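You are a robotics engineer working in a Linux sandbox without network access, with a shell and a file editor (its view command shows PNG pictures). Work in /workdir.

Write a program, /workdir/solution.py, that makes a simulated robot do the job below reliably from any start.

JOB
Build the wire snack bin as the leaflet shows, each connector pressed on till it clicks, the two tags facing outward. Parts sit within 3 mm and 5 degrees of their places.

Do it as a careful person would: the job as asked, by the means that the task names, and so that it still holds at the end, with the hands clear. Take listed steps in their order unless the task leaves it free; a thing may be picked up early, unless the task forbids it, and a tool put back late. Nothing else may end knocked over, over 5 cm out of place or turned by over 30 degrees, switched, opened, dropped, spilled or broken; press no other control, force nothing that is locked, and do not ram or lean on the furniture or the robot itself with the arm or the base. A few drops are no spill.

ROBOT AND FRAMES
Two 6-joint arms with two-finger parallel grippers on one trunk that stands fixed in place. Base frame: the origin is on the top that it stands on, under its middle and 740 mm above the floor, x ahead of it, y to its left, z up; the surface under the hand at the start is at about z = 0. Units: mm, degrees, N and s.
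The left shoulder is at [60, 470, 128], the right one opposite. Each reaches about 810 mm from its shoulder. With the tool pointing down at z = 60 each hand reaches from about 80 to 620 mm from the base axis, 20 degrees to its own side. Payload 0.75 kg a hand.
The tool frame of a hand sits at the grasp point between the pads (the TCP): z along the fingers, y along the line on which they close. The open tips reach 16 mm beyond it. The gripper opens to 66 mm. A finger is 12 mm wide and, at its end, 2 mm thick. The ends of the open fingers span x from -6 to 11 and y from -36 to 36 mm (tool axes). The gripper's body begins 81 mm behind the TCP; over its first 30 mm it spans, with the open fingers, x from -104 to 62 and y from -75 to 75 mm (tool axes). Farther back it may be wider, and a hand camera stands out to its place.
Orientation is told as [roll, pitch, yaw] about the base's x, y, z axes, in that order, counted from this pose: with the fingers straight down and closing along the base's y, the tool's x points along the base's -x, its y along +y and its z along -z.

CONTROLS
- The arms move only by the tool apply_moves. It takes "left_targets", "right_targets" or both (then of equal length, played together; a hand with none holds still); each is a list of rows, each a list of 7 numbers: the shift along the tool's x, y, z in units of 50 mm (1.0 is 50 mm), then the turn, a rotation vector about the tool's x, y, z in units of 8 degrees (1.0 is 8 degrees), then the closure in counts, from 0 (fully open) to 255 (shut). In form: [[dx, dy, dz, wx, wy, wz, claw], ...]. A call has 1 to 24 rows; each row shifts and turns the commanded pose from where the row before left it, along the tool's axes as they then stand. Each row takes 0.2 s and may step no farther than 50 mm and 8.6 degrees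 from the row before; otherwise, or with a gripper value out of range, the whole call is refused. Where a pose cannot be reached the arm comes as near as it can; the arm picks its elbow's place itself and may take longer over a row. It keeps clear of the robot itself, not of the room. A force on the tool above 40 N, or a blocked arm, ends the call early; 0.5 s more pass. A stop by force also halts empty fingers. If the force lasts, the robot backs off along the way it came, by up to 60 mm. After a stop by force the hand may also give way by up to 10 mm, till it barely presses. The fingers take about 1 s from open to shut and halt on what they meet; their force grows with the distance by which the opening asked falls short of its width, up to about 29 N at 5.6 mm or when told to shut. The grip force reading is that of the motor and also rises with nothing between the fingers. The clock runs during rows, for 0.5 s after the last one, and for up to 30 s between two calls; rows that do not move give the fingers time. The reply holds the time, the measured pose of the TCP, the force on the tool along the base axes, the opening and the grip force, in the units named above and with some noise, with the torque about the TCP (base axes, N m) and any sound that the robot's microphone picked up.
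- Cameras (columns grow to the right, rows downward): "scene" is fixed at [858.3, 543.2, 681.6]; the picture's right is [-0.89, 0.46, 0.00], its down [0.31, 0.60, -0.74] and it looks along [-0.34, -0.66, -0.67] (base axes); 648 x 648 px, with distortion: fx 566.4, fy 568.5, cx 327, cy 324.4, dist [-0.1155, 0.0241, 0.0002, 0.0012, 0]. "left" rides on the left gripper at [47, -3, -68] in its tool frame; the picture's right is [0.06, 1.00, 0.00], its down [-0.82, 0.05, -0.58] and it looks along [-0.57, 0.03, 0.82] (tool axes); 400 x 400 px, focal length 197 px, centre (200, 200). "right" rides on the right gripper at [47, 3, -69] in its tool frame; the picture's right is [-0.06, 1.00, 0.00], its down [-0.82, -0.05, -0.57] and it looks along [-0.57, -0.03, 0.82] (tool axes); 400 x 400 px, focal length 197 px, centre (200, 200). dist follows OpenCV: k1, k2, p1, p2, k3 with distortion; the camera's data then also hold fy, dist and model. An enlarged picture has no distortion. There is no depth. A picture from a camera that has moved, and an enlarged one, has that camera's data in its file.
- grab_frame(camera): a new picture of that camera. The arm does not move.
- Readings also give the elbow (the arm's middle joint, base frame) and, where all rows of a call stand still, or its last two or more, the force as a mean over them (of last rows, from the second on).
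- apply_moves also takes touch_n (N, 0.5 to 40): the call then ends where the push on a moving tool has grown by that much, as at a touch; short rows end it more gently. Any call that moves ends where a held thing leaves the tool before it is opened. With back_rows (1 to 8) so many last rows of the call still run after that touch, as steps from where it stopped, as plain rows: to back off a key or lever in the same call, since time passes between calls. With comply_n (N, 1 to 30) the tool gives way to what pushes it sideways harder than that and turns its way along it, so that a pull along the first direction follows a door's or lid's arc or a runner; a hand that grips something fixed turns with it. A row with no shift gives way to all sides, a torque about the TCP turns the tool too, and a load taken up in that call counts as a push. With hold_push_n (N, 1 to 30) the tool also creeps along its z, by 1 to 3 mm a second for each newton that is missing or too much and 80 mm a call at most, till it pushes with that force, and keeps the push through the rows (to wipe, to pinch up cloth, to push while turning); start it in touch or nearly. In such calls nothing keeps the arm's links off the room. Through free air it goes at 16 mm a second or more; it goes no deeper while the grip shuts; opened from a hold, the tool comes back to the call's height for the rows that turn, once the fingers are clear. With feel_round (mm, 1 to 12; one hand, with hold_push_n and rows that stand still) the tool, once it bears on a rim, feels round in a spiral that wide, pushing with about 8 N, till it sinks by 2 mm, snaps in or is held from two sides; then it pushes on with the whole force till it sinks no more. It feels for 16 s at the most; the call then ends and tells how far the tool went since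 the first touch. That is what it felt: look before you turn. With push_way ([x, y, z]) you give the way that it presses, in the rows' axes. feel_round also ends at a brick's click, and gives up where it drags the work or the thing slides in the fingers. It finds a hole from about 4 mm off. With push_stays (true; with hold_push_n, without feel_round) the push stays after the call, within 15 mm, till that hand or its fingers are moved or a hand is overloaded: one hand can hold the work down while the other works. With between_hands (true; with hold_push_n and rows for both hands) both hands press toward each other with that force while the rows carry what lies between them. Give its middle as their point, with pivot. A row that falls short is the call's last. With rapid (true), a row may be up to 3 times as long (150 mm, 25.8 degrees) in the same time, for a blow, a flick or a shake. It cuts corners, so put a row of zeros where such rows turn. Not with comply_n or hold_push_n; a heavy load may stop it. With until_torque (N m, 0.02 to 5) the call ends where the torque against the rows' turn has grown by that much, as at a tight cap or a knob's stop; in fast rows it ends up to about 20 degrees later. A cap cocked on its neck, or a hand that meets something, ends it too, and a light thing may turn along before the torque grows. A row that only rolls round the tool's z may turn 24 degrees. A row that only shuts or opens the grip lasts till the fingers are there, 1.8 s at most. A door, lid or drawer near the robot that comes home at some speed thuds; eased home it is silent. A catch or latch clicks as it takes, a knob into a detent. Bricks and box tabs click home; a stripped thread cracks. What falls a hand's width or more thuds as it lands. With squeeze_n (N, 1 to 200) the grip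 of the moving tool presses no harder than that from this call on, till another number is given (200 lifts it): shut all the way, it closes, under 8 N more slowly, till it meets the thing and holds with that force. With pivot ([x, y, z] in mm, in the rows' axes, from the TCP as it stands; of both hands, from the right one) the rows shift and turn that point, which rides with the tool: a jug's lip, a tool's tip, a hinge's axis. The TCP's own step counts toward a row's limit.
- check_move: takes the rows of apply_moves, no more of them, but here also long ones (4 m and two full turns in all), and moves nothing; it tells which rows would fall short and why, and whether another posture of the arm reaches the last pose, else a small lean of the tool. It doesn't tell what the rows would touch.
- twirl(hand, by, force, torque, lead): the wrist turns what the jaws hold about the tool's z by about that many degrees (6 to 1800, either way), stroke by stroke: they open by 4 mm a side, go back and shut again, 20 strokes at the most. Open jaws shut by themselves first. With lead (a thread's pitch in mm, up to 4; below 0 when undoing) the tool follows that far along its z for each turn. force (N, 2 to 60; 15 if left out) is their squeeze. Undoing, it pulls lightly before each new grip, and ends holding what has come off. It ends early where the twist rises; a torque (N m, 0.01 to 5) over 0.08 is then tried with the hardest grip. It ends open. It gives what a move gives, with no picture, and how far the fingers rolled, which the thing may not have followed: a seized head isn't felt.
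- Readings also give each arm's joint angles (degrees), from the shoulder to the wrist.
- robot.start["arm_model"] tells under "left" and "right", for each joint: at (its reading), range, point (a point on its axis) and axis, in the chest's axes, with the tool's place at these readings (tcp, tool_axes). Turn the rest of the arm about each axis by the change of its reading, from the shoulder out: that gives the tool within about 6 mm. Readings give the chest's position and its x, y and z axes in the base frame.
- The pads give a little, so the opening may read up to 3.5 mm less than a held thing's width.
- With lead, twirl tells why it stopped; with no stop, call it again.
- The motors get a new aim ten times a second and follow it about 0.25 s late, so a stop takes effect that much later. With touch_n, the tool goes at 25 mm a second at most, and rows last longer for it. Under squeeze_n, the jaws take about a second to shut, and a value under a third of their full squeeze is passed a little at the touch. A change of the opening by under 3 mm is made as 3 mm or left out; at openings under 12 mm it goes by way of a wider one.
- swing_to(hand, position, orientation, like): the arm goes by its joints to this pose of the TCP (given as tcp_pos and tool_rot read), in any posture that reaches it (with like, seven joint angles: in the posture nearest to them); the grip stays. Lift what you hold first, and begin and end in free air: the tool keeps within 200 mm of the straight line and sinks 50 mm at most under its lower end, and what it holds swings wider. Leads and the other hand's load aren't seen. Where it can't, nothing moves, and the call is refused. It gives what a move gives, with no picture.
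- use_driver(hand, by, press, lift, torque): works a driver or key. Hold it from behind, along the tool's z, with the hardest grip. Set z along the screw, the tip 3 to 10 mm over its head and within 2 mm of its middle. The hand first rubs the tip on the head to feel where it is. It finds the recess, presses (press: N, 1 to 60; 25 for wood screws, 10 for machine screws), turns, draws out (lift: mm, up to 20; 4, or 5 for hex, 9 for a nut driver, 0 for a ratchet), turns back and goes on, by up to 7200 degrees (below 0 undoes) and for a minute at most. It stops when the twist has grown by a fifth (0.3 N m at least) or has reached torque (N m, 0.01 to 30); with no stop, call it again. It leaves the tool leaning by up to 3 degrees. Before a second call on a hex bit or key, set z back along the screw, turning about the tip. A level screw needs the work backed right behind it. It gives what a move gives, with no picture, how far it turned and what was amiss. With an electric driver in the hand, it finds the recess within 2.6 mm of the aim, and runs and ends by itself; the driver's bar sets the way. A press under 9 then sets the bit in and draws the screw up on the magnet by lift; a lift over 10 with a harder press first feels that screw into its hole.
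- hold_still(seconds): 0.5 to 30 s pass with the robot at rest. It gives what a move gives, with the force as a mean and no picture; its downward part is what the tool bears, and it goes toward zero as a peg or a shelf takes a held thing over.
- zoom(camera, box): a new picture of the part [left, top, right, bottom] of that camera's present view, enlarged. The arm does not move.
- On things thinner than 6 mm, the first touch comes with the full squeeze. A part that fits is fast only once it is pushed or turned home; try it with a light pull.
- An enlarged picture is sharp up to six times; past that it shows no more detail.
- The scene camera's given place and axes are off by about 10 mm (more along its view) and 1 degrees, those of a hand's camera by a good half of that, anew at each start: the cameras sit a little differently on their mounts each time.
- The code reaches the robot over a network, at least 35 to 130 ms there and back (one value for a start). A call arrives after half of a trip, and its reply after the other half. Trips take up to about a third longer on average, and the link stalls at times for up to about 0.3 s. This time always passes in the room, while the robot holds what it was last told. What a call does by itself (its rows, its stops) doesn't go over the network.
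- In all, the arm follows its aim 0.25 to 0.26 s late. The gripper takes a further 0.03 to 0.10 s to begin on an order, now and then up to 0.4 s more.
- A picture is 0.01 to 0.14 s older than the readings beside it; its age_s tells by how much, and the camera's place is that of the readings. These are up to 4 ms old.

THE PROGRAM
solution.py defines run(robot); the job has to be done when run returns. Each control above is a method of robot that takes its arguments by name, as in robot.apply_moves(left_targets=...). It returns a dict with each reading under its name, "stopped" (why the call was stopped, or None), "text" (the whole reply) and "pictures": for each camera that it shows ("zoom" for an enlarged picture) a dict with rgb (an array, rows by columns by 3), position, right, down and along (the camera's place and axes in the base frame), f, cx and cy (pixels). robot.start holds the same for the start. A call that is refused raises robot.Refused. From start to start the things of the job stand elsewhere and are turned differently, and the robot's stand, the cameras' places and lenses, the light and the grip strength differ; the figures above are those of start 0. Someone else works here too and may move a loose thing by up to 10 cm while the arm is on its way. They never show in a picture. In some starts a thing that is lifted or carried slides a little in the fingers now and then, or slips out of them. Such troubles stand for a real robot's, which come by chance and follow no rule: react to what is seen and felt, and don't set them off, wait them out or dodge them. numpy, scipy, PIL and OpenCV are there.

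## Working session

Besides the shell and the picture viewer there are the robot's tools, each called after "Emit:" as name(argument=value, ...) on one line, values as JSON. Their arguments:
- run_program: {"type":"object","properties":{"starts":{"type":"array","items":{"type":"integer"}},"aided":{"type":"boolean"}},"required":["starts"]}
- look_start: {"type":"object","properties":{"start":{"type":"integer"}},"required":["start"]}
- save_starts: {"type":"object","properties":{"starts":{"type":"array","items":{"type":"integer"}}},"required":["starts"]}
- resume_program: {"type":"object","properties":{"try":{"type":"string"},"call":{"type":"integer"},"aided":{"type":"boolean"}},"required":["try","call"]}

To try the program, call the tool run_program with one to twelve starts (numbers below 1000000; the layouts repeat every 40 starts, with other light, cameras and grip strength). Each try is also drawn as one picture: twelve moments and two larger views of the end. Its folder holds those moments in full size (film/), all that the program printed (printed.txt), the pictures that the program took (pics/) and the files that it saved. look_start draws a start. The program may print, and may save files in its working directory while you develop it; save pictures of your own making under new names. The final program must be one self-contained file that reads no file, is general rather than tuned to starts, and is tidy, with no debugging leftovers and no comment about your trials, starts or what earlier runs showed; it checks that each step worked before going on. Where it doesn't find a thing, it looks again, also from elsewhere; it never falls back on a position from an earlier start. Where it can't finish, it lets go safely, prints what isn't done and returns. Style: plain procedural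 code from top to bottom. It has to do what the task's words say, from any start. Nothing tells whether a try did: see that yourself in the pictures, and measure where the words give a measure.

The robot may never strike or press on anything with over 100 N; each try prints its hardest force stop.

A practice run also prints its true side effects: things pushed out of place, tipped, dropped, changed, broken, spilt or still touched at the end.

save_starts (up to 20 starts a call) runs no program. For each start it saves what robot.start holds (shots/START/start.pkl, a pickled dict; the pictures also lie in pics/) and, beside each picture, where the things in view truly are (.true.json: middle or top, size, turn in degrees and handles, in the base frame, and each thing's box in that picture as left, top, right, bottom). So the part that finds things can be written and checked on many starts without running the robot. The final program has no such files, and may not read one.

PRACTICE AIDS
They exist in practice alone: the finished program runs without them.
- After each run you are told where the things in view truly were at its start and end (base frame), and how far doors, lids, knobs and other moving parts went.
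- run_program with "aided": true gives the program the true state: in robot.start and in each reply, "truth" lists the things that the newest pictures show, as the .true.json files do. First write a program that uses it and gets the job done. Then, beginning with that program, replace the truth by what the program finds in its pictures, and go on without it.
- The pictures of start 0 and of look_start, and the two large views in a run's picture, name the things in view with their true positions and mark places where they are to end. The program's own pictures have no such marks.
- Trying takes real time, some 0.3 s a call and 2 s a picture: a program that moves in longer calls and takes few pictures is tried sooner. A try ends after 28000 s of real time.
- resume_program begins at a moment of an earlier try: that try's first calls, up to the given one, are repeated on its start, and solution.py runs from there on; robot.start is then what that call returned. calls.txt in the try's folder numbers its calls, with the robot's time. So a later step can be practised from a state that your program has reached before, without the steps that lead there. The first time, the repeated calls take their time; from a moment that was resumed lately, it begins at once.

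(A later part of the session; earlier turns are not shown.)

```bash
cd /workdir; grep -h "search board\|match board" runs/032_start99/log.txt | cut -c1-160; cat src/f_find.py
```

```text
[12|56|12] search board scene 5 29.96 0.59 [685.4, -507.8, -0.0, 0.0, 0.0, 178.8]
[628|1430|132] search board scene 5 15.09 0.38 [679.8, -606.6, -0.3, -0.0, -0.1, 180.0]
[778|1671|142] search board scene 5 12.08 0.35 [680.7, -732.2, 0.1, -0.1, 0.3, -178.5]
[813|1732|146] search board scene 5 27.02 0.53 [613.9, -802.9, 1.1, -0.7, -0.1, -179.8]
[843|1794|150] search board scene 5 26.05 0.52 [613.7, -803.4, 1.0, -0.7, -0.1, -179.8]
[918|1941|155] search board scene 5 28.19 0.53 [613.7, -803.2, 1.0, -0.7, -0.1, -179.7]
[1007|2118|168] search board scene 5 28.19 0.53 [613.8, -803.4, 1.0, -0.7, -0.1, -179.8]
[1109|2298|182] search board scene 5 29.23 0.54 [613.7, -803.7, 1.0, -0.7, -0.1, -179.7]
[1284|2683|202] search board scene 5 27.18 0.52 [613.7, -803.4, 1.0, -0.7, -0.1, -179.8]
[1488|3066|227] search board scene 5 29.23 0.54 [613.7, -803.4, 1.0, -0.7, -0.1, -179.7]
[1520|3115|229] search board scene 5 28.19 0.53 [613.7, -803.3, 1.0, -0.7, -0.1, -179.7]
[1595|3240|235] search board scene 5 28.19 0.53 [613.7, -803.5, 1.0, -0.7, -0.1, -179.8]
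[1625|3294|238] search board scene 5 27.18 0.52 [613.7, -803.6, 1.0, -0.7, -0.1, -179.7]

# ------------------------------------------------------------------ finding the things

BIG = ("floor", "rack", "board", "leaflet")
UP_ON_BIN = 95.0  # a small part above this height hangs or lies on the grids
TAG_STANCES = ([shift(z=z) @ spin(0, side) for z in (5.5, 14.5) for side in (-90, 90)] + [shift(z=30), shift(z=36)]
               + [shift(z=12) @ spin(0, -90 + lean) for lean in (-16, 16)]
               + [shift(z=22) @ spin(1, side) for side in (-90, 90, 180)])
CONNECTOR_STANCES = np.array([shift(z=10), shift(z=19)]
                             + [shift(z=16.5) @ spin(2, a) @ spin(0, 22) for a in range(0, 360, 45)]
                             + [shift(z=19) @ spin(2, a) @ spin(0, 90) for a in range(0, 180, 15)])
CELLS = np.array([shift(22.4 * x, 0, 22.4 * z) for x in (0, -1, 1) for z in (0, -1, 1)])


def outlooks(room, middle, half):
    """Views of a part of the table: first from the scene camera, then from the hands."""
    park_both(room)
    yield look(room, "scene", middle, half)
    for arm in sorted(room.arms.values(), key=lambda arm: length(middle - SHOULDER[arm.side])):
        options = viewpoints(room, arm, middle, min(half + 100, 350), min(half + 220, 500))
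        for q in options[:2] if arm.held is None else ():
            park(room, other_arm(room, arm))
            travel(room, arm, q, FULL_OPENING)
            yield look(room, arm.side, middle, half)


def search(room, view, thing, turns, middle, half, enough, heights=(0,), doubt=RESTING):
    """Tries a big thing at its likeliest places in a view and leaves it at the best; tells whether enough of it fits."""
    marks = marks_of(room, thing)
    if len(marks) > 300:
        marks = marks[(marks[:, RADIUS] != 1) & ((marks[:, RADIUS] == 0) | (marks[:, 2] > 70) | (marks[:, 2] < 3))]
    stances = [shift(z=z) @ spin(2, turned) for turned in turns for z in heights]
    taken = solids_of([other for other in others(room, thing) if other.base is None and other.kind in BIG])
    best = SimpleNamespace(score=-1, share=0)
    for rank, T in enumerate(sweep(view, marks[::1 + len(marks) // 200], stances, middle, half, 2.5, 24)):
        if rank == 5 and best.share > enough:
            break
        move_thing(room, thing, T)
        shown, share = fit(room, [view], [thing], [doubt], (5, 3, 1.5))[0]
        has_room = gaps(taken, np.r_[T[:2, 3], 10, 0], table=False) > 8
        score = has_room * shown * share ** 2 * (1 - 0.04 * min(rank, 5))
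        if score > best.score:
            best = SimpleNamespace(score=score, share=share * min(shown / 40, 1), pose=thing.pose)
    log("search", thing.kind, view.camera, rank, best.score, best.share, brief(best.pose))
    move_thing(room, thing, best.pose)
    return best.share > enough


def find_big(room, thing, turns, middle, half, enough, doubt=RESTING):
    for view in outlooks(room, middle, max(half) + 60):
        if search(room, view, thing, turns, middle, half, enough, doubt=doubt):
            return view
    raise Setback(f"the {thing.kind} is not to be seen")


def first_free(room, thing, shifts):
    """The thing's pose after the first of the shifts that leaves it sunk neither into the table nor into a board."""
    poses = pose(p=shifts) @ thing.pose
    supports = solids_of(things_of(room, "board") + things_of(room, "rack") + [room.floor])
    supports = [column[supports[0][:, 2, 3] < BOARD_TOP + 4] for column in supports]
    return poses[np.argmax(gaps(supports, moved_balls(poses, thing.shape.balls)).min(axis=1) > -0.7)]


def lower_onto(room, thing, eye):
    """One picture leaves the distance open: a thing that is not up on the bin goes along the line of sight till it
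    rests on something."""
    sight = thing.pose[:3, 3] - eye
    if thing.pose[2, 3] < UP_ON_BIN:
        thing.pose = first_free(room, thing, np.outer(np.arange(2, 45, 0.5) - thing.pose[2, 3], sight / sight[2]))


def fit_connector(room, views, connector, doubt):
    """Fits first its rims, then which end has the slots and how they are turned. The end that faces the last
    camera looks the same if it slants the other way, so that is tried too, and so is standing level."""
    first, eye, tried = connector.pose, views[-1].pose[:3, 3], []
    end = min(carry(first, [10 * EZ, -10 * EZ]), key=lambda point: length(point - eye))
    mirrored = pose(turn(math.pi * unit(end - eye)), end) @ pose(p=-end) @ first
    for connector.pose in (first, mirrored, pose(p=end - 10 * EZ)):
        for view in views:
            view.pose = view.taken_at
        lower_onto(room, connector, eye)
        align(room, views[:-1], connector)
        fit(room, views, [connector], [(*doubt, 0.1)], (6, 3, 1.5))
        for T in connector.pose @ spin(0, (0, 180)):
            connector.pose = best_pose(room, views, connector, T @ spin(2, np.arange(-45, 45, 2.0)))
            shown, share = fit(room, views, [connector], [(*doubt, 3)], (1.5, 1))[0]
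            tried.append((shown * (share - 0.7) + 3 * connector.pose[2, 2], shown, share, connector.pose))
    log("   flips", [t[:3] for t in tried])
    _, shown, share, connector.pose = max(tried, key=lambda each: each[0])
    return shown, share


def find_connectors(room, view, middle, half):
    """Adds the loose connectors that a view shows and that are not known yet: round grey things, once the picture
    is rid of wires and slots."""
    width = int(6 * project(view, middle)[1]) | 1
    kernel = cv2.getStructuringElement(cv2.MORPH_ELLIPSE, (width, width))
    rgb = cv2.morphologyEx(view.rgb, cv2.MORPH_CLOSE, kernel)
    plain = SimpleNamespace(**{**vars(view), "logs": np.log(rgb + 12), "maps": {}})
    shade = (rgb / view.white).mean(axis=2)
    grey = (shade > 0.1) & (shade < 0.95) & (np.ptp(rgb / view.white, axis=2) < 0.3 * shade)
    marks = SHAPES["connector"].marks
    rims = marks[(marks[:, FACE_A] != marks[:, FACE_B]).any(axis=1)]
    for T in sweep(plain, rims, CONNECTOR_STANCES, middle, (half, half), 1.6, 30, cv2.erode(grey.astype(np.uint8), kernel, iterations=3)):
        known = solids_of(others(room, *things_of(room, "board"), *things_of(room, "rack"), *things_of(room, "tag")))
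        if missing(room, "connector") and gaps(known, np.r_[T[:2, 3], 10, 0], table=False) > 8:
            connector = new_thing("connector", T)
            rim = fit(room, [plain], [connector], [(5, 5, 3, 5, 5, 0.1)], (5, 3, 1.5))[0][1]
            if rim > 0.35:
                connector.pose = T
                shown, share = fit_connector(room, [view], connector, (5, 5, 3, 5, 5))
                lower_onto(room, connector, view.pose[:3, 3])
                log("connector?", rim, shown, share, brief(connector.pose))
                if shown > 30 and share > 0.68:
                    room.things.append(connector)


def open_table(view, things):
    """Where the view shows the table with neither the robot nor one of these things in the way."""
    pixels = np.stack(np.meshgrid(*[np.linspace(0, view.size - 1, 80)] * 2), axis=-1)
    far = free_sight(view.pose[:3, 3], rays_through(view, pixels).reshape(-1, 3), solids_of(things, opaque_only=True), view.robot)
    free = np.isinf(far).reshape(80, 80) & (np.abs(spot_at(view, pixels, 0) - WORK_MIDDLE)[..., :2] < WORK_HALF + 70).all(axis=-1)
    return cv2.resize(free.astype(np.float32), view.gray.shape) > 0.99


def stray_wires(room, view, scale, grid):
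    """The view's maps of dark lines, without the wires of other things."""
    maps = line_maps(view, True, scale).astype(np.float32) * open_table(view, [])
    known = np.vstack([moved_wires(thing.pose, thing.shape.wires) for thing in others(room, grid)])
    ways = map_cells(view, (known[:, :3] + known[:, 3:6]) / 2, unit(known[:, 3:6] - known[:, :3]))[0]
    for way, lines in enumerate(maps):
        alike = wire_picture(view, known[(ways - way + 3) % TURNS < 7])
        lines *= cv2.dilate(alike, np.ones((int(5 * scale) | 1,) * 2, np.uint8)) == 0
    return maps


def grid_guesses(room, view, grid, pixel):
    """The likeliest ways in which a fallen grid lies or leans whose middle the view shows near that pixel."""
    marks, guesses = grid.shape.marks[1::3], []
    R = np.vstack([Rotation.from_quat(room.chance.normal(size=(7000, 4))).as_matrix(),
                   about(2, np.arange(0, 90, 2)) @ about(0, 90)])
    poses = pose(R, spot_at(view, pixel, 8 + 56 * (np.abs(R[:, 2, 0]) + np.abs(R[:, 2, 2]))))
    scale = project(view, spot_at(view, pixel, 40))[1]
    maps = np.pad(stray_wires(room, view, scale, grid), ((0, 0), (150, 150), (150, 150)))
    ways, rows, columns = map_cells(view, carry(poses, marks[:, AT]), marks[:, ALONG] @ np.swapaxes(R, 1, 2))
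    cells = np.ravel_multi_index((ways, rows + 150, columns + 150), maps.shape)
    slides = np.round(scale * np.stack(every(*[np.arange(-35, 36, 2.5)] * 2), axis=1)).astype(int)
    scores = np.array([maps.take(cells + right + down * maps.shape[2]).sum(axis=1) for right, down in slides])
    poses[:, :3, 3] = spot_at(view, pixel + slides[scores.argmax(axis=0)], poses[:, 2, 3])
    scores = scores.max(axis=0) * np.minimum(np.abs(R[:, :, 1] @ rays_through(view, pixel)), 0.5)  # edge on, any dark line fits
    for _ in range(6):
        guesses.append(poses[np.argmax(scores)])
        scores[np.min([apart(T, poses)[1] for T in guesses[-1] @ grid.shape.alike], axis=0) < 12] = -np.inf
    return guesses


def place_grid(room, views, grid, guesses):
    """Fits a fallen grid from each of the guesses; the views after the first tell how far away it is."""
    tried, eye = [], views[0].pose[:3, 3]
    for grid.pose in guesses:
        for view in views:
            view.pose = view.taken_at
        for _ in range(2):
            fit(room, views[:1], [grid], [(12, 12, 12, 6, 6, 6)], (4, 2))
            grid.pose = best_pose(room, views[:1], grid, grid.pose @ CELLS)
        if len(views) > 1:
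            sight = np.outer(np.arange(-60, 61, 2), unit(grid.pose[:3, 3] - eye))
            slides = sight[:, None] + np.outer((-5, -2.5, 0, 2.5, 5), unit(np.cross(sight[0], grid.pose[:3, 3] - views[1].pose[:3, 3])))
            grid.pose = best_pose(room, views[1:], grid, pose(p=slides.reshape(-1, 3)) @ grid.pose)
            align(room, views, grid)
        shown, share = fit(room, views, [grid], [LOOSE], (4, 2, 1.2))[0]
        sunk = max(-moved_balls(grid.pose, grid.shape.balls)[:, 2].min() - 10, 0)
        tried.append((shown * (share - 0.6) - sunk, shown, share, grid.pose))
    log("grid?", [(*t[:3], brief(t[3])) for t in sorted(tried, key=lambda t: -t[0])[:3]])
    _, shown, share, grid.pose = max(tried, key=lambda each: each[0])
    return shown > 60 and share > 0.75


def find_grid(room, view):
    """Adds a grid that has slipped into the rack or onto a seat, or one that lies where the view shows unknown wires."""
    grid = new_thing("grid", np.eye(4))
    match_views(room, [view], room.floor)
    places = [(slot, room.rack, None) for slot in room.rack.pose @ RACK_SLOTS]
    places += [(room.floor.pose @ seat.place, room.floor, seat) for seat in room.seats if seat.kind == "grid"]
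    for grid.pose, base, seat in places:
        if min(apart(grid.pose, each.pose)[0] for each in things_of(room, "grid")) > 20:
            shown, share = fit(room, [view], [grid], [IN_RACK], (3, 1.5))[0]
            if shown > 25 and share > 0.8:
                grid.base, grid.seat = base, seat
                return room.things.append(grid)
    scale = project(view, spot_at(view, view.centre, 0))[1]
    stray = stray_wires(room, view, scale, grid).max(axis=0) > 0.15
    wiry = cv2.GaussianBlur(stray * np.where(open_table(view, room.things), 1.0, 0.4), (0, 0), 25 * scale)
    for _ in range(3):
        _, most, _, pixel = cv2.minMaxLoc(wiry)
        cv2.circle(wiry, pixel, int(60 * scale), 0, -1)
        log("wiry", most, spot_at(view, np.array(pixel), 30))
        if most > 0.05:
            spot = spot_at(view, np.array(pixel), 30)
            close = look(room, view.camera, spot, 140)
            if place_grid(room, [close], grid, grid_guesses(room, close, grid, project(close, spot)[0])):
                return room.things.append(grid)


def body_and_ink(view, word, scale):
    """Where a picture shows the tag, and how much like lettering it looks there."""
    if (word, "ink") not in view.maps:
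        coloured, kernel = (tint(view, word) > 0.5).astype(np.uint8), np.ones((int(3.5 * scale) | 1,) * 2, np.uint8)
        body = cv2.morphologyEx(coloured, cv2.MORPH_CLOSE, kernel, iterations=3)
        shade = view.logs.mean(axis=2)
        strokes = cv2.morphologyEx(shade, cv2.MORPH_CLOSE, kernel) - cv2.morphologyEx(shade, cv2.MORPH_OPEN, kernel)
        ink = cv2.blur(np.clip((strokes - 0.06) / 0.1, 0, 1) * cv2.erode(body, kernel), kernel.shape)
        view.maps[word, "ink"] = body, ink
    return view.maps[word, "ink"]


def tag_scores(room, views, tag, poses):
    """How well the tag's outline and lettering, at each of the poses, agree with the views."""
    boxes = tag.shape.solids + [LETTERING]
    solids = [(poses[:, None] @ np.array([box.pose for box in boxes])).reshape(-1, 4, 4),
              np.tile([box.half for box in boxes], (len(poses), 1)), np.zeros(4 * len(poses), bool)]
    total = np.zeros(len(poses))
    for view in views:
        middle, scale = project(view, np.median(poses[:, :3, 3], axis=0))
        pixels = middle + scale * np.stack(np.meshgrid(*[np.linspace(-39, 39, 32)] * 2), axis=-1)
        body, ink = body_and_ink(view, tag.word, scale)
        body, ink = sample(body, pixels).ravel() > 0, sample(ink, pixels).ravel()
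        eye, rays = view.pose[:3, 3], rays_through(view, pixels.reshape(-1, 2))
        free = np.where(body, np.inf, free_sight(eye, rays, solids_of(others(room, tag), opaque_only=True), view.robot))
        own = depths(solids, eye, rays).reshape(len(poses), 4, -1)
        hit = own[:, :3].min(axis=1) < free
        letters = hit & body & (own[:, 3] < own[:, :3].min(axis=1))
        total += ((hit & body).sum(1) + 1 + letters @ (2 * ink - 0.8)) / ((hit | body).sum(1) + 1)
    return total / len(views)


def slid_along(room, views, tag, T):
    """Where along the wire the views show a tag that hangs near T."""
    poses = T @ pose(p=np.outer(np.arange(-16, 17), EX))
    return poses[np.argmax(tag_scores(room, views, tag, poses))]


def patches(view, word, height):
    """Pixels in the middle of the patches that have the tag's colour and about its size, largest first."""
    _, _, stats, _ = cv2.connectedComponentsWithStats((tint(view, word) > 0.5).astype(np.uint8))
    middles = stats[1:, :2] + stats[1:, 2:4] / 2
    spots = spot_at(view, middles, height)
    areas = stats[1:, 4] / project(view, spots)[1] ** 2
    fitting = (areas > 200) & (areas < 3200) & (np.abs(spots - WORK_MIDDLE)[:, :2] < WORK_HALF + 40).all(axis=1)
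    return middles[fitting][np.argsort(-areas[fitting])]


def match_views(room, views, thing):
    """Brings the views into line with each other on a big thing, if they show it well."""
    known = thing.pose
    shown, share = locate(room, views, thing, (6, 6, 6, 0.5, 0.5, 1.5))
    log("  match", thing.kind, shown, share, thing.pose[:3, 3] - known[:3, 3])
    if shown > 25 and share > 0.45:
        for view in views:
            view.taken_at = view.pose
    else:
        move_thing(room, thing, known)


def place_tag(room, views, tag, pixel):
    """Works out how the tag hangs, stands or lies whose middle the first view shows at that pixel."""
    board = things_of(room, "board")[0]
    hooks = HOOKS[length(carry(board.pose, HOOKS[:, :3, 3]) - spot_at(views[0], pixel, 40)) < 30]
    if len(hooks):
        match_views(room, views, board)
    poses = (spin(2, np.arange(0, 360, 12.0))[:, None] @ np.array(TAG_STANCES)).reshape(-1, 4, 4)
    poses[:, :3, 3] = spot_at(views[0], pixel, poses[:, 2, 3])
    starts, scores = [(board.pose @ hook, IN_RACK) for hook in hooks], tag_scores(room, views, tag, poses)
    for T in [room.floor.pose @ seat.place for seat in room.seats if seat.word == tag.word]:
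        if length(T[:3, 3] - spot_at(views[0], pixel, T[2, 3])) < 30:
            starts.append((slid_along(room, views, tag, T), LOOSE))
    for _ in range(7):
        starts.append((poses[np.argmax(scores)], LOOSE))
        scores[apart(starts[-1][0], poses)[1] < 30] = -1
    tried = []
    for tag.pose, doubt in starts:
        for view in views:
            view.pose = view.taken_at
        fit(room, views, [tag], [doubt], (6, 3, 1.5) if doubt is LOOSE else (3, 1.5))
        if len(views) == 1 and doubt is LOOSE:
            lower_onto(room, tag, views[0].pose[:3, 3])
        tried.append((tag_scores(room, views, tag, tag.pose[None])[0] + 0.05 * (doubt is IN_RACK), tag.pose))
    log("tag?", tag.word, [(s, brief(T)) for s, T in sorted(tried, key=lambda pair: -pair[0])[:3]])
    score, tag.pose = max(tried, key=lambda pair: pair[0])
    return score


def find_tag(room, view, word):
    """Adds the tag, if it is not known and the view shows it."""
    for pixel in patches(view, word, 20)[:3] if all(thing.word != word for thing in room.things) else ():
        spot, tag = spot_at(view, pixel, 20), new_thing("tag", np.eye(4), word)
        close = look(room, view.camera, spot, 60)
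        if place_tag(room, [close], tag, project(close, spot)[0]) > 0.66:
            room.things.append(tag)
            return
```

```bash
cd /workdir; cat src/g_survey.py; tmp/ctx.sh 032_start99 0 16 200; ls shots | tr '\n' ' '; for d in runs/031_* runs/032_*; do echo -n "$d: "; grep -h "search board" $d/log.txt | head -1 | cut -d' ' -f4-; done
```

```text
# ------------------------------------------------------------------ taking stock and calibrating


def add_thing(room, kind, T=np.eye(4), base=None):
    room.things.append(new_thing(kind, T, base=base))
    return room.things[-1]


def level_scene(room, view, things):
    """Corrects the scene camera's height and tilt by things that stand on the table."""
    if view.camera == "scene":
        view.doubt = np.array([60, 60, 80, 5, 5, 5])
        fit(room, [view], things, [RESTING] * len(things), (5, 3, 1.5))
        room.scene_pose = view.pose


def clear_view(room):
    """Parks the arms; a hand that is low among things not yet seen goes straight up first."""
    for arm in room.arms.values():
        resync(room, arm)
        place = np.r_[arm.tool[:2, 3], 340]
        raised = joints_for(arm.side, tool_pose(place, bearing(place - SHOULDER[arm.side]), 35), arm.q)
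        if things_of(room, "unseen") and arm.tool[2, 3] < 330 and np.isfinite(raised).all():
            follow(room, arm, [np.r_[raised[:5], arm.q[5]]], keep=0)
        park(room, arm)


def survey(room):
    """Finds the floor, the rack of grids, the leaflet and the board."""
    unseen, turns, doubt = new_thing("unseen", np.eye(4)), np.arange(0, 180, 2), (30, 30, 30, 2, 2, 8)
    room.things = [unseen]
    floor = room.floor = add_thing(room, "floor")
    view = find_big(room, floor, turns, WORK_MIDDLE, WORK_HALF, 0.75, doubt)
    if view.camera != "scene":
        view = find_big(room, floor, turns, floor.pose[:3, 3], (130, 130), 0.65, doubt)
    floor.pose = pose(about(2, bearing(floor.pose[:3, 0])), spot_at(view, project(view, floor.pose[:3, 3])[0], 0))
    level_scene(room, view, [floor])
    room.rack = add_thing(room, "rack")
    for slot in RACK_SLOTS:
        add_thing(room, "grid", slot, room.rack)
    view = find_big(room, room.rack, turns - 90, WORK_MIDDLE, WORK_HALF, 0.62)
    level_scene(room, view, [floor, room.rack])
    find_big(room, add_thing(room, "leaflet"), np.arange(-45, 45), np.array([280, 30, 100]), (160, 400), 0.55,
             (15, 15, 2, 0.3, 2, 5))
    find_big(room, add_thing(room, "board"), np.arange(0, 360, 2), WORK_MIDDLE, WORK_HALF, 0.2)
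    room.things = others(room, unseen)


def solve_calibration(room, sightings, first_floor):
    """Finds the joints' offsets, the cameras' mounts and the floor's place that explain all sightings of it."""
    feet = np.c_[FEET, np.zeros(len(FEET))]
    doubt = np.array([20, 20, 1.5] + [1.5, 1.5, 1.5, 3, 3, 3, 5, 5, 5, 0.5, 0.5, 0.5] * 2)

    def unpack(x):
        return (shift(x[0], x[1]) @ first_floor @ spin(2, x[2]),
                {side: (own[:6], room.arms[side].told_mount @ nudge(own[6:] * TO_RADIANS))
                 for side, own in zip(SIDES, x[3:].reshape(2, 12))})

    def errors(x):
        floor, arms = unpack(x)
        listed = [0.8 * x / doubt]
        for side, reading, seen in sightings:
            expected = carry(inverse(forward(side, reading + arms[side][0]) @ arms[side][1]) @ floor, feet)
            listed.append(((unit(expected) - unit(carry(seen, feet))) * length(expected)[:, None]).ravel())
        return np.concatenate(listed)

    solution = least_squares(errors, room.calibration, loss="soft_l1", f_scale=1.5, x_scale=doubt, ftol=1e-5)
    room.calibration = solution.x
    floor, arms = unpack(solution.x)
    for side, arm in room.arms.items():
        arm.q = arm.q - arm.offset + arms[side][0]
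        arm.offset, arm.mount = arms[side]
        arm.tool = forward(side, arm.q)
    change = floor @ inverse(room.floor.pose)
    room.scene_pose = change @ room.scene_pose
    for thing in room.things:
        thing.pose = change @ thing.pose
    return np.sqrt((solution.fun[len(doubt):].reshape(len(sightings), -1) ** 2).mean(axis=1))


def calibrate(room):
    """Each hand's camera looks at the floor from postures as unlike each other as may be."""
    sightings, floor, first_floor = [], room.floor, room.floor.pose
    for arm in room.arms.values():
        options = viewpoints(room, arm, floor.pose[:3, 3], 200, 430, 3000)
        visited, seen_before = [], len(sightings)
        while len(sightings) < seen_before + 9:
            if len(visited) == min(15, len(options)):
                raise Setback(f"the {arm.side} hand's camera does not find the floor")
            novelty = cdist(options * [2, 1.5, 1.5, 1, 1, 0.6], np.array(visited or [arm.q]) * [2, 1.5, 1.5, 1, 1, 0.6])
            visited.append(options[np.argmax(novelty.min(axis=1)) if visited else np.argmin(novelty)])
            travel(room, arm, visited[-1], FULL_OPENING)
            known = floor.pose
            view = look(room, arm.side, known[:3, 3], 190)
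            found = search(room, view, floor, bearing(known[:3, 0]) + np.arange(-8, 9, 2), known[:3, 3], (55, 55), 0.84,
                           heights=(-16, -8, 0, 8, 16), doubt=(30, 30, 30, 5, 5, 8))
            seen, floor.pose = inverse(view.taken_at) @ floor.pose, known
            if found:
                sightings.append((arm.side, arm.q - arm.offset, seen))
                misfit = solve_calibration(room, sightings, first_floor)
                log("calibration", arm.side, misfit * 10, brief(floor.pose))
                if misfit.max() > 1.3:
                    solve_calibration(room, sightings[:-1], first_floor)
                    raise Setback("the floor has moved")
        park(room, arm)
    log("calibrated", room.calibration)


def find_parts(room):
    """Looks for the parts that are not known: where one was lost, round the board, then all over."""
    middles = room.lost_at + [things_of(room, "board")[0].pose[:3, 3]] + [WORK_MIDDLE + y * EY for y in (0, -380, 380)]
    areas = [(outlooks(room, middle, 225), middle) for middle in middles]
    for _, (outlook, middle) in itertools.product(range(3), areas):
        view = next(outlook, None) if any(missing(room, kind) for kind in PARTS) else None
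        if view is not None:
            if missing(room, "grid"):
                find_grid(room, view)
            if missing(room, "connector"):
                find_connectors(room, view, middle, 225)
            for word in WORDS:
                find_tag(room, view, word)
    room.lost_at = []


def new_room(robot):
    """All that the program knows. `margin` is the distance kept on the way; `unrest` grows with each setback."""
    start = robot.start
    room = SimpleNamespace(robot=robot, arms={side: new_arm(start, side) for side in SIDES}, lenses=start["pictures"],
                           scene_pose=camera_pose(start["pictures"]["scene"]), white={}, calibration=np.zeros(27),
                           things=[new_thing("unseen", np.eye(4))], lost_at=[], failed=[], seats=SEATS, grasps={},
                           floor=None, rack=None, clicks=0,
                           prepared=False, floor_placed=False, margin=45.0, unrest=0.0, chance=np.random.default_rng(0))
    take_in(room, start)
    return room
2 travel left 3 3.0 [350.0,500.0,290.0,180.0,40.0,112.0]
6 travel right 3 3.0 [350.0,-500.0,290.0,-180.0,40.0,-112.0]
9 search floor scene 5 324.01 0.99 [507.3,-45.7,21.9,-0.3,1.1,1.5]
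10 search rack scene 5 612.61 0.97 [487.8,-313.5,-0.3,-0.0,0.0,8.0]
11 search leaflet scene 5 189.35 0.77 [289.4,-13.5,3.6,0.2,1.0,-6.4]
12 search board scene 5 29.96 0.59 [685.4,-507.8,-0.0,0.0,0.0,178.8]
12 CHECKPOINT surveyed
12 travel left 1 15.0 [415.8,180.2,175.1,-133.6,13.4,164.6]
14 search floor left 5 320.03 0.99 [513.7,-53.1,13.8,-1.8,-2.6,3.2]
14 calibration left [0.7] [491.8,-49.5,0.1,-0.0,0.1,1.8]
14 travel left 1 15.0 [317.8,-10.3,270.9,-142.5,-12.7,-121.5]
16 search floor left 5 338.0 1.0 [491.1,-41.4,-6.7,1.6,0.3,2.3]
16 calibration left [0.4,1.0] [491.8,-52.0,0.1,-0.0,0.1,2.4]
16 travel left 2 15.0 [588.1,134.4,112.6,113.2,-30.1,-16.6]
0 1 10 11 12 13 14 15 16 17 18 19 2 3 4 5 6 7 8 9 runs/031_start123: scene [[42, 0.62, [528.7, 372.5, 0.3, -1.4]], [3, 0.22, [572.1, 264.4, 0.0, 79.6]], [3, 0.21, [624.2, 254.8, 0.0, 79.7]]]
runs/031_start81: scene [[31, 0.53, [467.3, 313.0, 0.2, -0.5]], [0, 0.37, [538.0, -296.3, 0.1, 179.6]], [0, 0.35, [575.2, -296.4, 0.0, 179.8]]]
runs/031_start82: scene [[50, 0.66, [481.1, 316.2, 0.4, -0.1]], [0, 0.12, [404.9, -319.6, -0.0, -79.2]], [14, 0.36, [586.8, 315.4, 0.0, 178.4]]]
runs/031_start83: scene [[34, 0.54, [522.8, 349.1, -0.0, -1.0]], [0, 0.21, [556.3, -195.6, -0.0, -80.4]], [0, 0.23, [485.5, -207.5, -0.0, -80.4]]]
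runs/031_start84: scene [[41, 0.59, [469.4, 413.7, -0.0, 0.3]], [0, 0.25, [578.5, 236.3, 0.0, -179.2]], [0, 0.29, [433.1, -146.6, 0.0, -163.1]]]
runs/031_start86: scene [[40, 0.6, [497.4, 283.2, -0.1, 4.0]], [13, 0.36, [219.1, 534.5, -0.1, 34.2]], [3, 0.18, [667.6, 102.7, 0.0, -170.2]]]
runs/031_start87: scene [[29, 0.5, [481.9, 308.1, 0.5, -1.3]], [5, 0.23, [582.1, -30.6, -0.1, -178.8]], [0, 0.34, [579.9, -217.3, 0.0, 177.7]]]
runs/031_start89: scene [[8, 0.28, [581.7, -508.6, -0.0, 90.0]], [30, 0.54, [469.4, 310.5, 0.5, -0.4]], [0, 0.47, [582.0, -123.2, 0.0, -90.0]]]
runs/031_start91: scene [[32, 0.53, [460.9, 319.4, 0.2, 0.8]], [8, 0.27, [568.9, 322.1, -0.0, -178.8]], [0, 0.34, [572.7, -31.4, 0.0, -177.3]]]
runs/031_start92: scene [[38, 0.57, [486.8, 419.4, 0.4, -0.5]], [0, 0.3, [470.6, -170.4, -0.0, 162.3]], [0, 0.43, [501.3, -180.1, -0.0, 162.2]]]
runs/031_start93: scene [[27, 0.5, [456.2, 316.5, -0.2, -1.7]], [13, 0.37, [584.0, -70.7, 0.0, 170.4]], [7, 0.28, [593.9, -99.5, 0.0, 169.1]]]
runs/031_start94: scene [[36, 0.56, [536.4, 219.7, 0.2, 1.2]], [0, 0.4, [616.3, -384.2, 0.0, 177.1]], [0, 0.36, [659.2, -421.7, 0.0, -89.3]]]
runs/032_start120: scene 5 37.55 0.57 [521.7, 198.7, 0.3, 0.0, 0.1, 1.2]
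runs/032_start121: scene 5 45.94 0.63 [476.5, 322.4, 0.4, 0.0, 0.0, -0.4]
runs/032_start122: scene 5 37.55 0.57 [469.0, 315.5, 0.3, 0.1, -0.1, -0.9]
runs/032_start86: scene 5 42.89 0.62 [493.2, 280.5, -0.2, -0.2, -0.0, 4.3]
runs/032_start87: scene 5 22.42 0.44 [481.9, 308.3, 0.5, -0.1, 0.1, -1.4]
runs/032_start92: scene 5 41.04 0.59 [487.0, 420.0, 0.4, 0.0, -0.1, -0.4]
runs/032_start94: scene 5 37.55 0.57 [536.3, 219.8, 0.2, -0.0, -0.1, 1.1]
runs/032_start95: scene 5 61.36 0.73 [486.3, 346.8, -0.0, -0.1, -0.1, -0.4]
runs/032_start96: scene 5 33.14 0.53 [531.1, 363.5, 0.2, 0.1, 0.0, -0.2]
runs/032_start97: scene 5 38.7 0.58 [522.5, 358.3, -0.1, -0.1, -0.1, 1.5]
runs/032_start98: scene 5 38.7 0.58 [481.1, 314.0, 0.0, 0.0, -0.0, 0.6]
runs/032_start99: scene 5 29.96 0.59 [685.4, -507.8, -0.0, 0.0, 0.0, 178.8]
```

```bash
cd /workdir; cat tmp/lib.py; ls -t tmp/*.py | head -20; sed -n '/^def look/,/^def in_sight/p' src/d_see.py | head -120
```

```text
import pickle,sys,glob,json,time,os
sys.path.insert(0,'/workdir/tmp'); from mont import mont
for _f in sorted(glob.glob('/workdir/src/*.py')): exec(compile(open(_f).read(),_f,'exec'))
np.set_printoptions(precision=1,suppress=True,linewidth=200)
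def brief(T): return np.round(np.r_[T[:3,3],Rotation.from_matrix(T[:3,:3]).as_euler('xyz',degrees=True)],1)
def _fmt(x):
    if isinstance(x, np.ndarray): return np.round(x, 1).tolist() if x.dtype.kind == 'f' else x.tolist()
    if isinstance(x, (float, np.floating)): return round(float(x), 2)
    if isinstance(x, (list, tuple)): return [_fmt(y) for y in x]
    return x
QUIET=[False]
def log(*a):
    if not QUIET[0]: print(*[_fmt(x) for x in a])
def load_pic(f):
    j=json.load(open(f[:-4]+'.json')); j['rgb']=cv2.imread(f)[:,:,::-1].copy(); return j
def load_run(run):
    L=pickle.load(open(run+'/log.pkl','rb'))
    files=sorted(glob.glob(run+'/pics/*.png'),key=lambda f:int(f.split('/')[-1].split('_')[0]))
    idx=[i for i,l in enumerate(L) if i and l[2]['pictures']]
    return L,dict(zip(idx,files[len(files)-len(idx):]))
def fake_room(start):
    room=SimpleNamespace(robot=None,arms={s:new_arm(start,s) for s in SIDES},clicks=0,things=[],scene_pose=camera_pose(start['pictures']['scene']),white={},chance=np.random.default_rng(0),margin=22,lenses=start['pictures'])
    take_in(room,start); return room
def grep_log(t):
    pass
def draw(room,view,things,k=1,all_marks=False):
    im=cv2.resize(np.clip(view.rgb[:,:,::-1],0,255).astype(np.uint8),None,fx=k,fy=k,interpolation=cv2.INTER_CUBIC)
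    solids=solids_of(others(room,*things)+list(things),True)
    for t in things:
        m=moved_marks(t.pose,marks_of(room,t,things)); m=m[visible(view,m,solids)]
        for a,b in zip(project(view,m[:,AT]-m[:,ALONG])[0],project(view,m[:,AT]+m[:,ALONG])[0]):
            cv2.line(im,tuple((((a+.5)*k-.5)*16).astype(int)),tuple((((b+.5)*k-.5)*16).astype(int)),(0,255,0),1,cv2.LINE_AA,4)
    return im
import warnings; warnings.simplefilter('ignore')
def true_of(t): return ''
def checkpoint(room,name=''): pass
class Replay:
    class Refused(Exception): pass
    def __init__(s,run,at):
        s.L,s.files=load_run(run); s.at=at; s.start=s.L[0][2]
        for l in open(run+'/log.txt'):
            if '  TEXT ' in l: s.L[int(l[1:l.index('|')])][2]['text']=l
        for c in s.start['pictures']: s.start['pictures'][c]['rgb']=np.zeros((648 if c=='scene' else 400,)*2+(3,),np.uint8)
    def __getattr__(s,name):
        def call(**k):
            if s.at+1>=len(s.L) or s.L[s.at+1][0]!=name: raise EOFError(f'{s.at+1}: {name}')
            s.at+=1; r=s.L[s.at][2]
            for c in r['pictures']: r['pictures'][c]['rgb']=cv2.imread(s.files[s.at])[:,:,::-1].copy()
            return r
        return call
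def room_at(run,n):
    """The room of the last checkpoint up to call n, with a replaying robot."""
    run='runs/'+run; f=[f for f in sorted(glob.glob(run+'/room_*.pkl')) if int(f[-8:-4])<=n][-1]
    room=SimpleNamespace(**pickle.load(open(f,'rb'))); room.robot=Replay(run,int(f[-8:-4])); room.lenses=room.robot.start['pictures']; room.grasps={}; room.failed=getattr(room,"failed",[])
    for t in room.things: t.shape=SHAPES[t.kind]
    return room
def views_at(room,first,last):
    """Replays the readings up to these calls and gives their pictures as views."""
    R=room.robot; out=[]
    for i in range(R.at+1,last+1):
        name,k,r=R.L[i]
        if name=='zoom':
            if i>=first: R.at=i-1; out.append(new_view(room,k['camera'],R.zoom()['pictures']['zoom']))
        elif 'left_tcp_pos' in r: take_in(room,r)
    R.at=last; return out
def draw_fit(room,views,things,reach=1.2,size=600):
    ims=[]; S=observe(room,views,things,[marks_of(room,t,things) for t in things],reach)
    for v,view in enumerate(views):
        k=size/view.size; im=cv2.resize(np.clip(view.rgb[:,:,::-1],0,255).astype(np.uint8),(size,size),interpolation=cv2.INTER_CUBIC)
        for s in S:
            if s.view==v:
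                px,sc=project(view,carry(things[s.thing].pose,s.points)); err=((s.found-px)*s.across).sum(1); ok=s.counts&(np.abs(err)<np.maximum(.55*sc,.7))
                for p,o in zip(px,ok): cv2.circle(im,tuple((((p+.5)*k-.5)*16).astype(int)),24,(0,255,0) if o else (0,0,255),-1,cv2.LINE_AA,4)
        ims.append(im)
    return ims
def show(ims,cols=3,size=600):
    os.path.exists('tmp/a.png') and os.remove('tmp/a.png'); mont(ims,cols,size)
tmp/q1.py
tmp/t35.py
tmp/t34.py
tmp/t33.py
tmp/t32.py
tmp/t31.py
tmp/t30.py
tmp/t23.py
tmp/t22.py
tmp/t21.py
tmp/t20.py
tmp/final.py
tmp/t19.py
tmp/t18.py
tmp/t17.py
tmp/t16.py
tmp/e1.py
tmp/judge.py
tmp/t15.py
tmp/t14.py
def look(room, camera, middle, half):
    """An enlarged picture of what lies within `half` mm of a point."""
    lens = room.lenses[camera]
    local = carry(inverse(eye_of(room, camera)), middle)
    slope = local[:2] / max(local[2], 1)
    size, bend = len(lens["rgb"]), 1 + lens.get("dist", [0])[0] * min(slope @ slope, 1)
    reach = round(np.clip(lens["f"] * half * (1 + slope @ slope) / length(local), size / 12 + 0.5, size / 2 - 1))
    x, y = np.clip([lens["cx"], lens["cy"]] + lens["f"] * slope * bend, reach, size - reach).round().astype(int).tolist()
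    reply = room.robot.zoom(camera=camera, box=[x - reach, y - reach, x + reach, y + reach])
    return new_view(room, camera, reply["pictures"]["zoom"])


def table_colour(view):
    """The colour in which this camera shows the white table."""
    pixels = np.stack(np.meshgrid(*[np.linspace(2, view.size - 3, 50)] * 2), axis=-1)
    on_table = (np.abs(spot_at(view, pixels, 0) - WORK_MIDDLE)[..., :2] < 0.8 * WORK_HALF).all(axis=-1)
    colours = sample(view.rgb, pixels)[on_table | (on_table.sum() < 50)]
    return np.median(colours[colours.min(axis=1) >= np.percentile(colours.min(axis=1), 55)], axis=0)


def project(view, points):
    """Pixels of base-frame points, and how many pixels a mm spans there."""
    local = carry(inverse(view.pose), points)
    scale = view.f / np.maximum(local[..., 2], 1.0)
    return view.centre + local[..., :2] * scale[..., None], scale


def sample(image, pixels):
    return cv2.remap(image, pixels.astype(np.float32), None, cv2.INTER_LINEAR, borderMode=cv2.BORDER_REPLICATE)


def depths(solids, eye, rays, shrink=0.0):
    """How far along each ray from the eye each solid begins; infinite where the ray misses it."""
    poses, halves, is_round = solids
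    halves = halves[:, None] - shrink
    start, ray = carry(inverse(poses), eye)[:, None], rays @ poses[:, :3, :3] + 1e-9
    near, far = (-np.sign(ray) * halves - start) / ray, (np.sign(ray) * halves - start) / ray
    start, ray = start[is_round, :, :2], ray[is_round, :, :2]
    a, b = (ray ** 2).sum(-1), (ray * start).sum(-1)
    root = np.sqrt(np.maximum(b * b - a * ((start ** 2).sum(-1) - halves[is_round, :, 0] ** 2), 0))
    near[is_round, :, :2], far[is_round, :, :2] = ((-b - root) / a)[..., None], ((-b + root) / a)[..., None]
    near = np.maximum(np.maximum(near[..., 0], near[..., 1]), np.maximum(near[..., 2], 0))
    return np.where(near + 1e-3 < np.minimum(np.minimum(far[..., 0], far[..., 1]), far[..., 2]), near, np.inf)


def free_sight(eye, rays, solids, balls):
    """How far the eye sees along each ray before a solid or a ball is in the way."""
    to_ball = balls[:, :3] - eye
    ahead = to_ball @ rays.T
    grazed = (ahead > 0) & ((to_ball ** 2).sum(-1)[:, None] - ahead ** 2 < (balls[:, 3:] + 1.5) ** 2)
    return np.minimum(depths(solids, eye, rays, 0.6).min(axis=0), np.where(grazed, ahead, np.inf).min(axis=0))


def in_sight(eye, points, solids, balls):
```

```bash
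cd /workdir; cat tmp/t35.py | head -40; cat tmp/t33.py | head -40; sed -n '/^def marks_of/,/^def align/p' src/d_see.py; sed -n '/^def sweep/,$p' src/d_see.py
```

```text
exec(open('tmp/lib.py').read())
print(open('src/a_geom.py').read().split('def posture_cost')[1].split('\n\n\n')[0])
for run in ('030_start41','030_start42','030_start49','031_start81','031_start82','031_start87','031_start92','032_start120','032_start98','032_start99'):
    room=room_at(run,9999); room.unrest=0
    room.things=[t for t in room.things if t.kind!='tag']
    for a in room.arms.values(): a.held=None
    options=grasps_for(room,'press'); tilts=np.array([t for h,t,f in itertools.product(range(0,360,10),range(6,61,6),(0,180))])
    for seat in SEATS:
        if seat.kind!='connector': continue
        place=seat.place; spot = shift(*(-5.5 * np.sign(place[:2, 3])), 10) @ place
        c,arm,n=best_hold(room,options,[room.floor.pose@spot],LIFT)
        if arm is None or tilts[n]>44:
            out=[]
            for rise,back in ((34,45),(20,45),(20,15)):
                BACK_OFF=back
                o=SimpleNamespace(**vars(options)); o.cost=np.where(tilts>44,np.inf,options.cost)
                c2,arm2,n2=best_hold(room,o,[room.floor.pose@spot],rise); out.append(round(float(c2),1))
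            BACK_OFF=45
            print(run,(room.floor.pose@spot)[:2,3],round(c,1),n and tilts[n],out)
# replay the scene part of the survey on recorded first views
exec(open('tmp/t32.py').read().replace("if __name__=='__main__':\n  lean","if False:\n  lean"))
leaning=pose(about(1, -31), (0, 0, 5.5))
runs=[d[0] for d in D]; del D
def park_both(room): pass
for run in runs[int(sys.argv[1])::2]:
    R=Replay('runs/'+run,0); room=new_room(R); room.robot=R
    first=[i for i,l in enumerate(R.L) if l[0]=='zoom'][0]
    for i in range(1,first): take_in(room,R.L[i][2])
    def look(room,camera,middle,half):
        assert camera=='scene'
        i=first if half>500 else [k for k in range(first,60) if R.L[k][0]=='zoom' and R.L[k][1]['camera']=='scene'][2]
        R.at=i-1; global last; last=new_view(room,camera,R.zoom()['pictures']['zoom']); VIEWS.append(last); return last
    VIEWS=[]; LOGS=[]
    def log(*a): LOGS.append(a)
    def viewpoints(*a): return []
    t=time.time()
    try: survey(room)
    except Setback as e: print(run,e,[_fmt(a[1:]) for a in LOGS]); continue
    lf=things_of(room,'leaflet')[0]; c=corr(VIEWS[2],lf.pose@leaning)
    print(run,'%.0fs corr %.2f'%(time.time()-t,c),[(a[3],round(float(a[5]),2)) for a in LOGS],brief(lf.pose),flush=True)
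def marks_of(room, thing, apart_from=()):
    """The marks of a thing and of the grids fitted to it, in its own frame."""
    parts = [part for part in others(room, *apart_from) if part.base is thing and part.kind == "grid"]
    return np.vstack([thing.shape.marks] + [moved_marks(inverse(thing.pose) @ part.pose, part.shape.marks)
                                            for part in parts])


def observe(room, views, things, marks, reach):
    """What each view shows of each thing's marks."""
    scene = others(room, *things) + list(things)
    solids = solids_of(scene, opaque_only=True)
    wires = np.vstack([moved_wires(thing.pose, thing.shape.wires) for thing in scene])
    sightings = []
    for v, view in enumerate(views):
        covered = wire_picture(view, wires)
        for t, thing in enumerate(things):
            placed = moved_marks(thing.pose, marks[t])
            shown = np.flatnonzero(visible(view, placed, solids))
            sides = open_sides(view, placed[shown], covered, reach) if len(shown) else np.zeros((2, 0), bool)
            shown, sides = shown[sides.any(axis=0)], sides[:, sides.any(axis=0)]
            if len(shown):
                found, across, counts = measure(view, placed[shown], sides, reach, thing.word)
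                sightings.append(SimpleNamespace(view=v, thing=t, points=marks[t][shown, AT], found=found,
                                                 across=across, counts=counts))
    return sightings


def fit(room, views, things, doubts, reaches=(4, 2, 1)):
    """Moves the things, and the cameras as far as their poses are in doubt, till the marks lie on what the
    views show. The first camera counts the most. Gives for each thing how many marks show and which share fits."""
    marks = [marks_of(room, thing, things) for thing in things]
    doubts = [*doubts, 0.2 * views[0].doubt] + [view.doubt for view in views[1:]]
    stiffness = ((np.array(doubts) * TO_RADIANS) ** -2).ravel()
    first_poses = [thing.pose for thing in things]
    steps = np.array([np.zeros(6)] * len(things) + [step_of(inverse(view.taken_at) @ view.pose) for view in views])
    for reach in reaches:
        sightings = observe(room, views, things, marks, reach)
        for _ in range(4):
            H, b = np.diag(stiffness), -stiffness * steps.ravel()
            for seen in sightings:
                view, M = views[seen.view], inverse(views[seen.view].pose) @ things[seen.thing].pose
                local = carry(M, seen.points)
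                scale = view.f / local[:, 2]
                error = ((seen.found - view.centre - local[:, :2] * scale[:, None]) * seen.across).sum(1)
                pull = np.c_[seen.across, -(seen.across * local[:, :2]).sum(1) / local[:, 2]] * scale[:, None]
                own = pull @ M[:3, :3]
                J = np.c_[own, np.cross(seen.points, own), -pull, -np.cross(local, pull)]
                weight = seen.counts / (1 + (error / np.maximum(0.45 * reach * scale, 0.6)) ** 2) ** 2
                weight /= np.maximum(0.4, 0.3 * scale) ** 2
                at = np.r_[6 * seen.thing + np.arange(6), 6 * (len(things) + seen.view) + np.arange(6)]
                H[np.ix_(at, at)] += J.T @ (J * weight[:, None])
                b[at] += J.T @ (weight * error)
                seen.fits = seen.counts & (np.abs(error) < np.maximum(0.55 * scale, 0.7))
            steps += np.linalg.solve(H, b).reshape(-1, 6)
            for t, thing in sorted(enumerate(things), key=lambda pair: pair[1].base is not None):
                move_thing(room, thing, first_poses[t] @ nudge(steps[t]))
            for view, step in zip(views, steps[len(things):]):
                view.pose = view.taken_at @ nudge(step)
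    fits = [np.concatenate([[]] + [seen.fits for seen in sightings if seen.thing == t]) for t in range(len(things))]
    return [(len(each), each.sum() / max(len(each), 1)) for each in fits]


# ------------------------------------------------------------------ searching a picture


def line_maps(view, wires, scale):
    """For each direction, how strongly a dark wire (or else an edge) runs through or near each pixel."""
    key = (wires, round(2 * math.log2(scale)))
    if key not in view.maps:
        blur = max((1.2 if wires else 0.7) * scale, 0.6)
        image = cv2.GaussianBlur(view.gray if wires else view.logs, (0, 0), blur)
        orders = ((2, 0), (1, 1), (0, 2)) if wires else ((1, 0), (0, 1))
        slopes = [cv2.Sobel(image, cv2.CV_32F, *order) for order in orders]
        power = []
        for angle in np.arange(TURNS) * math.pi / TURNS:
            x, y = -math.sin(angle), math.cos(angle)
            if wires:
                power.append((x * x * slopes[0] + 2 * x * y * slopes[1] + y * y * slopes[2]) * (blur ** 2 + 1) / 0.5)
            else:
                power.append(np.sqrt(cv2.transform((x * slopes[0] + y * slopes[1]) ** 2, np.ones((1, 3))))
                             * math.hypot(blur, 1) / 1.6)
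        maps = []
        for k in range(TURNS):
            lines = np.clip(power[k] - np.abs(power[k - TURNS // 2]), 0, 1)
            lines = cv2.GaussianBlur(lines, (0, 0), max(scale, 0.7))
            maps.append((lines - 0.7 * cv2.blur(lines, (int(20 * scale) | 1,) * 2)).astype(np.float16))
        view.maps[key] = np.pad(np.array(maps)[:, 1:-1, 1:-1], ((0, 0), (1, 1), (1, 1)))
    return view.maps[key]


def map_cells(view, points, directions):
    """Direction, row and column under which the maps list lines through the points."""
    pixels, _ = project(view, points)
    ways = np.round(bearing(project(view, points + directions)[0] - pixels) * TURNS / 180).astype(int) % TURNS
    columns, rows = np.moveaxis(np.clip(np.round(pixels), 0, view.size - 1).astype(int), -1, 0)
    return ways, rows, columns


def line_strength(view, maps, points, directions):
    return maps[map_cells(view, points, directions)].astype(np.float32)


def best_pose(room, views, thing, poses):
    """The one among nearby poses at which the thing's marks meet the most lines."""
    solids, marks = solids_of(others(room, thing), opaque_only=True), thing.shape.marks
    total = np.zeros(len(poses))
    for view in views:
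        eye = view.pose[:3, 3]
        shown = facing(carry(inverse(poses), eye), marks) & in_sight(eye, carry(thing.pose, marks[:, AT]), solids, view.robot)
        maps = line_maps(view, thing.kind == "grid", project(view, thing.pose[:3, 3])[1])
        directions = marks[:, ALONG] @ np.swapaxes(poses[:, :3, :3], 1, 2)
        total += (line_strength(view, maps, carry(poses, marks[:, AT]), directions) * shown).sum(axis=1)
    return poses[np.argmax(total)]


def align(room, views, thing, reach=9.0):
def sweep(view, marks, stances, middle, half, step, count, mask=None):
    """Slides the marks, in each of the given stances, over a part of the table; gives the best poses.
    With a mask, only poses count whose middle shows within it."""
    cells = np.ceil(np.array(half) / step).astype(int)
    pad = math.ceil(length(marks[:, AT]).max() / step) + 1
    x, y = (middle[i] + step * np.arange(-cells[i] - pad, cells[i] + pad + 1) for i in range(2))
    table = np.stack([*np.meshgrid(x, y, indexing="ij"), np.zeros((len(x), len(y)))], axis=-1)
    scale = project(view, np.array([middle[0], middle[1], 0]))[1]
    layers, scores, spots = {}, [], table[pad:-pad, pad:-pad]
    for stance in stances:
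        placed = moved_marks(stance, marks)
        placed = placed[facing(view.pose[:3, 3] - [middle[0], middle[1], 0], placed)]
        heights = np.round(placed[:, 2] / step).astype(int)
        ways = np.round(placed[:, ALONG] * np.where(placed[:, ALONG] @ [1, 0.01, 3] < 0, -4, 4)[:, None]).astype(int)
        total = np.zeros(2 * cells + 1, np.float32)
        for (i, k), height, way, radius in zip(np.round(placed[:, :2] / step).astype(int) + pad, heights, ways,
                                               placed[:, RADIUS]):
            key = (bool(radius > 0), height, *way)
            if key not in layers:
                layers[key] = line_strength(view, line_maps(view, key[0], scale), table + height * step * EZ, way / 4)
            total += layers[key][i:i + total.shape[0], k:k + total.shape[1]]
        if mask is not None:
            total *= sample(mask, project(view, spots + stance[:3, 3])[0])
        scores.append(total / max(len(placed), 1))
    scores, found = np.array(scores), []
    for _ in range(count):
        stance, i, k = np.unravel_index(np.argmax(scores), scores.shape)
        found.append(shift(*spots[i, k]) @ stances[stance])
        scores[:, length(spots - spots[i, k]) < 8 * step] = -1
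    return found
```

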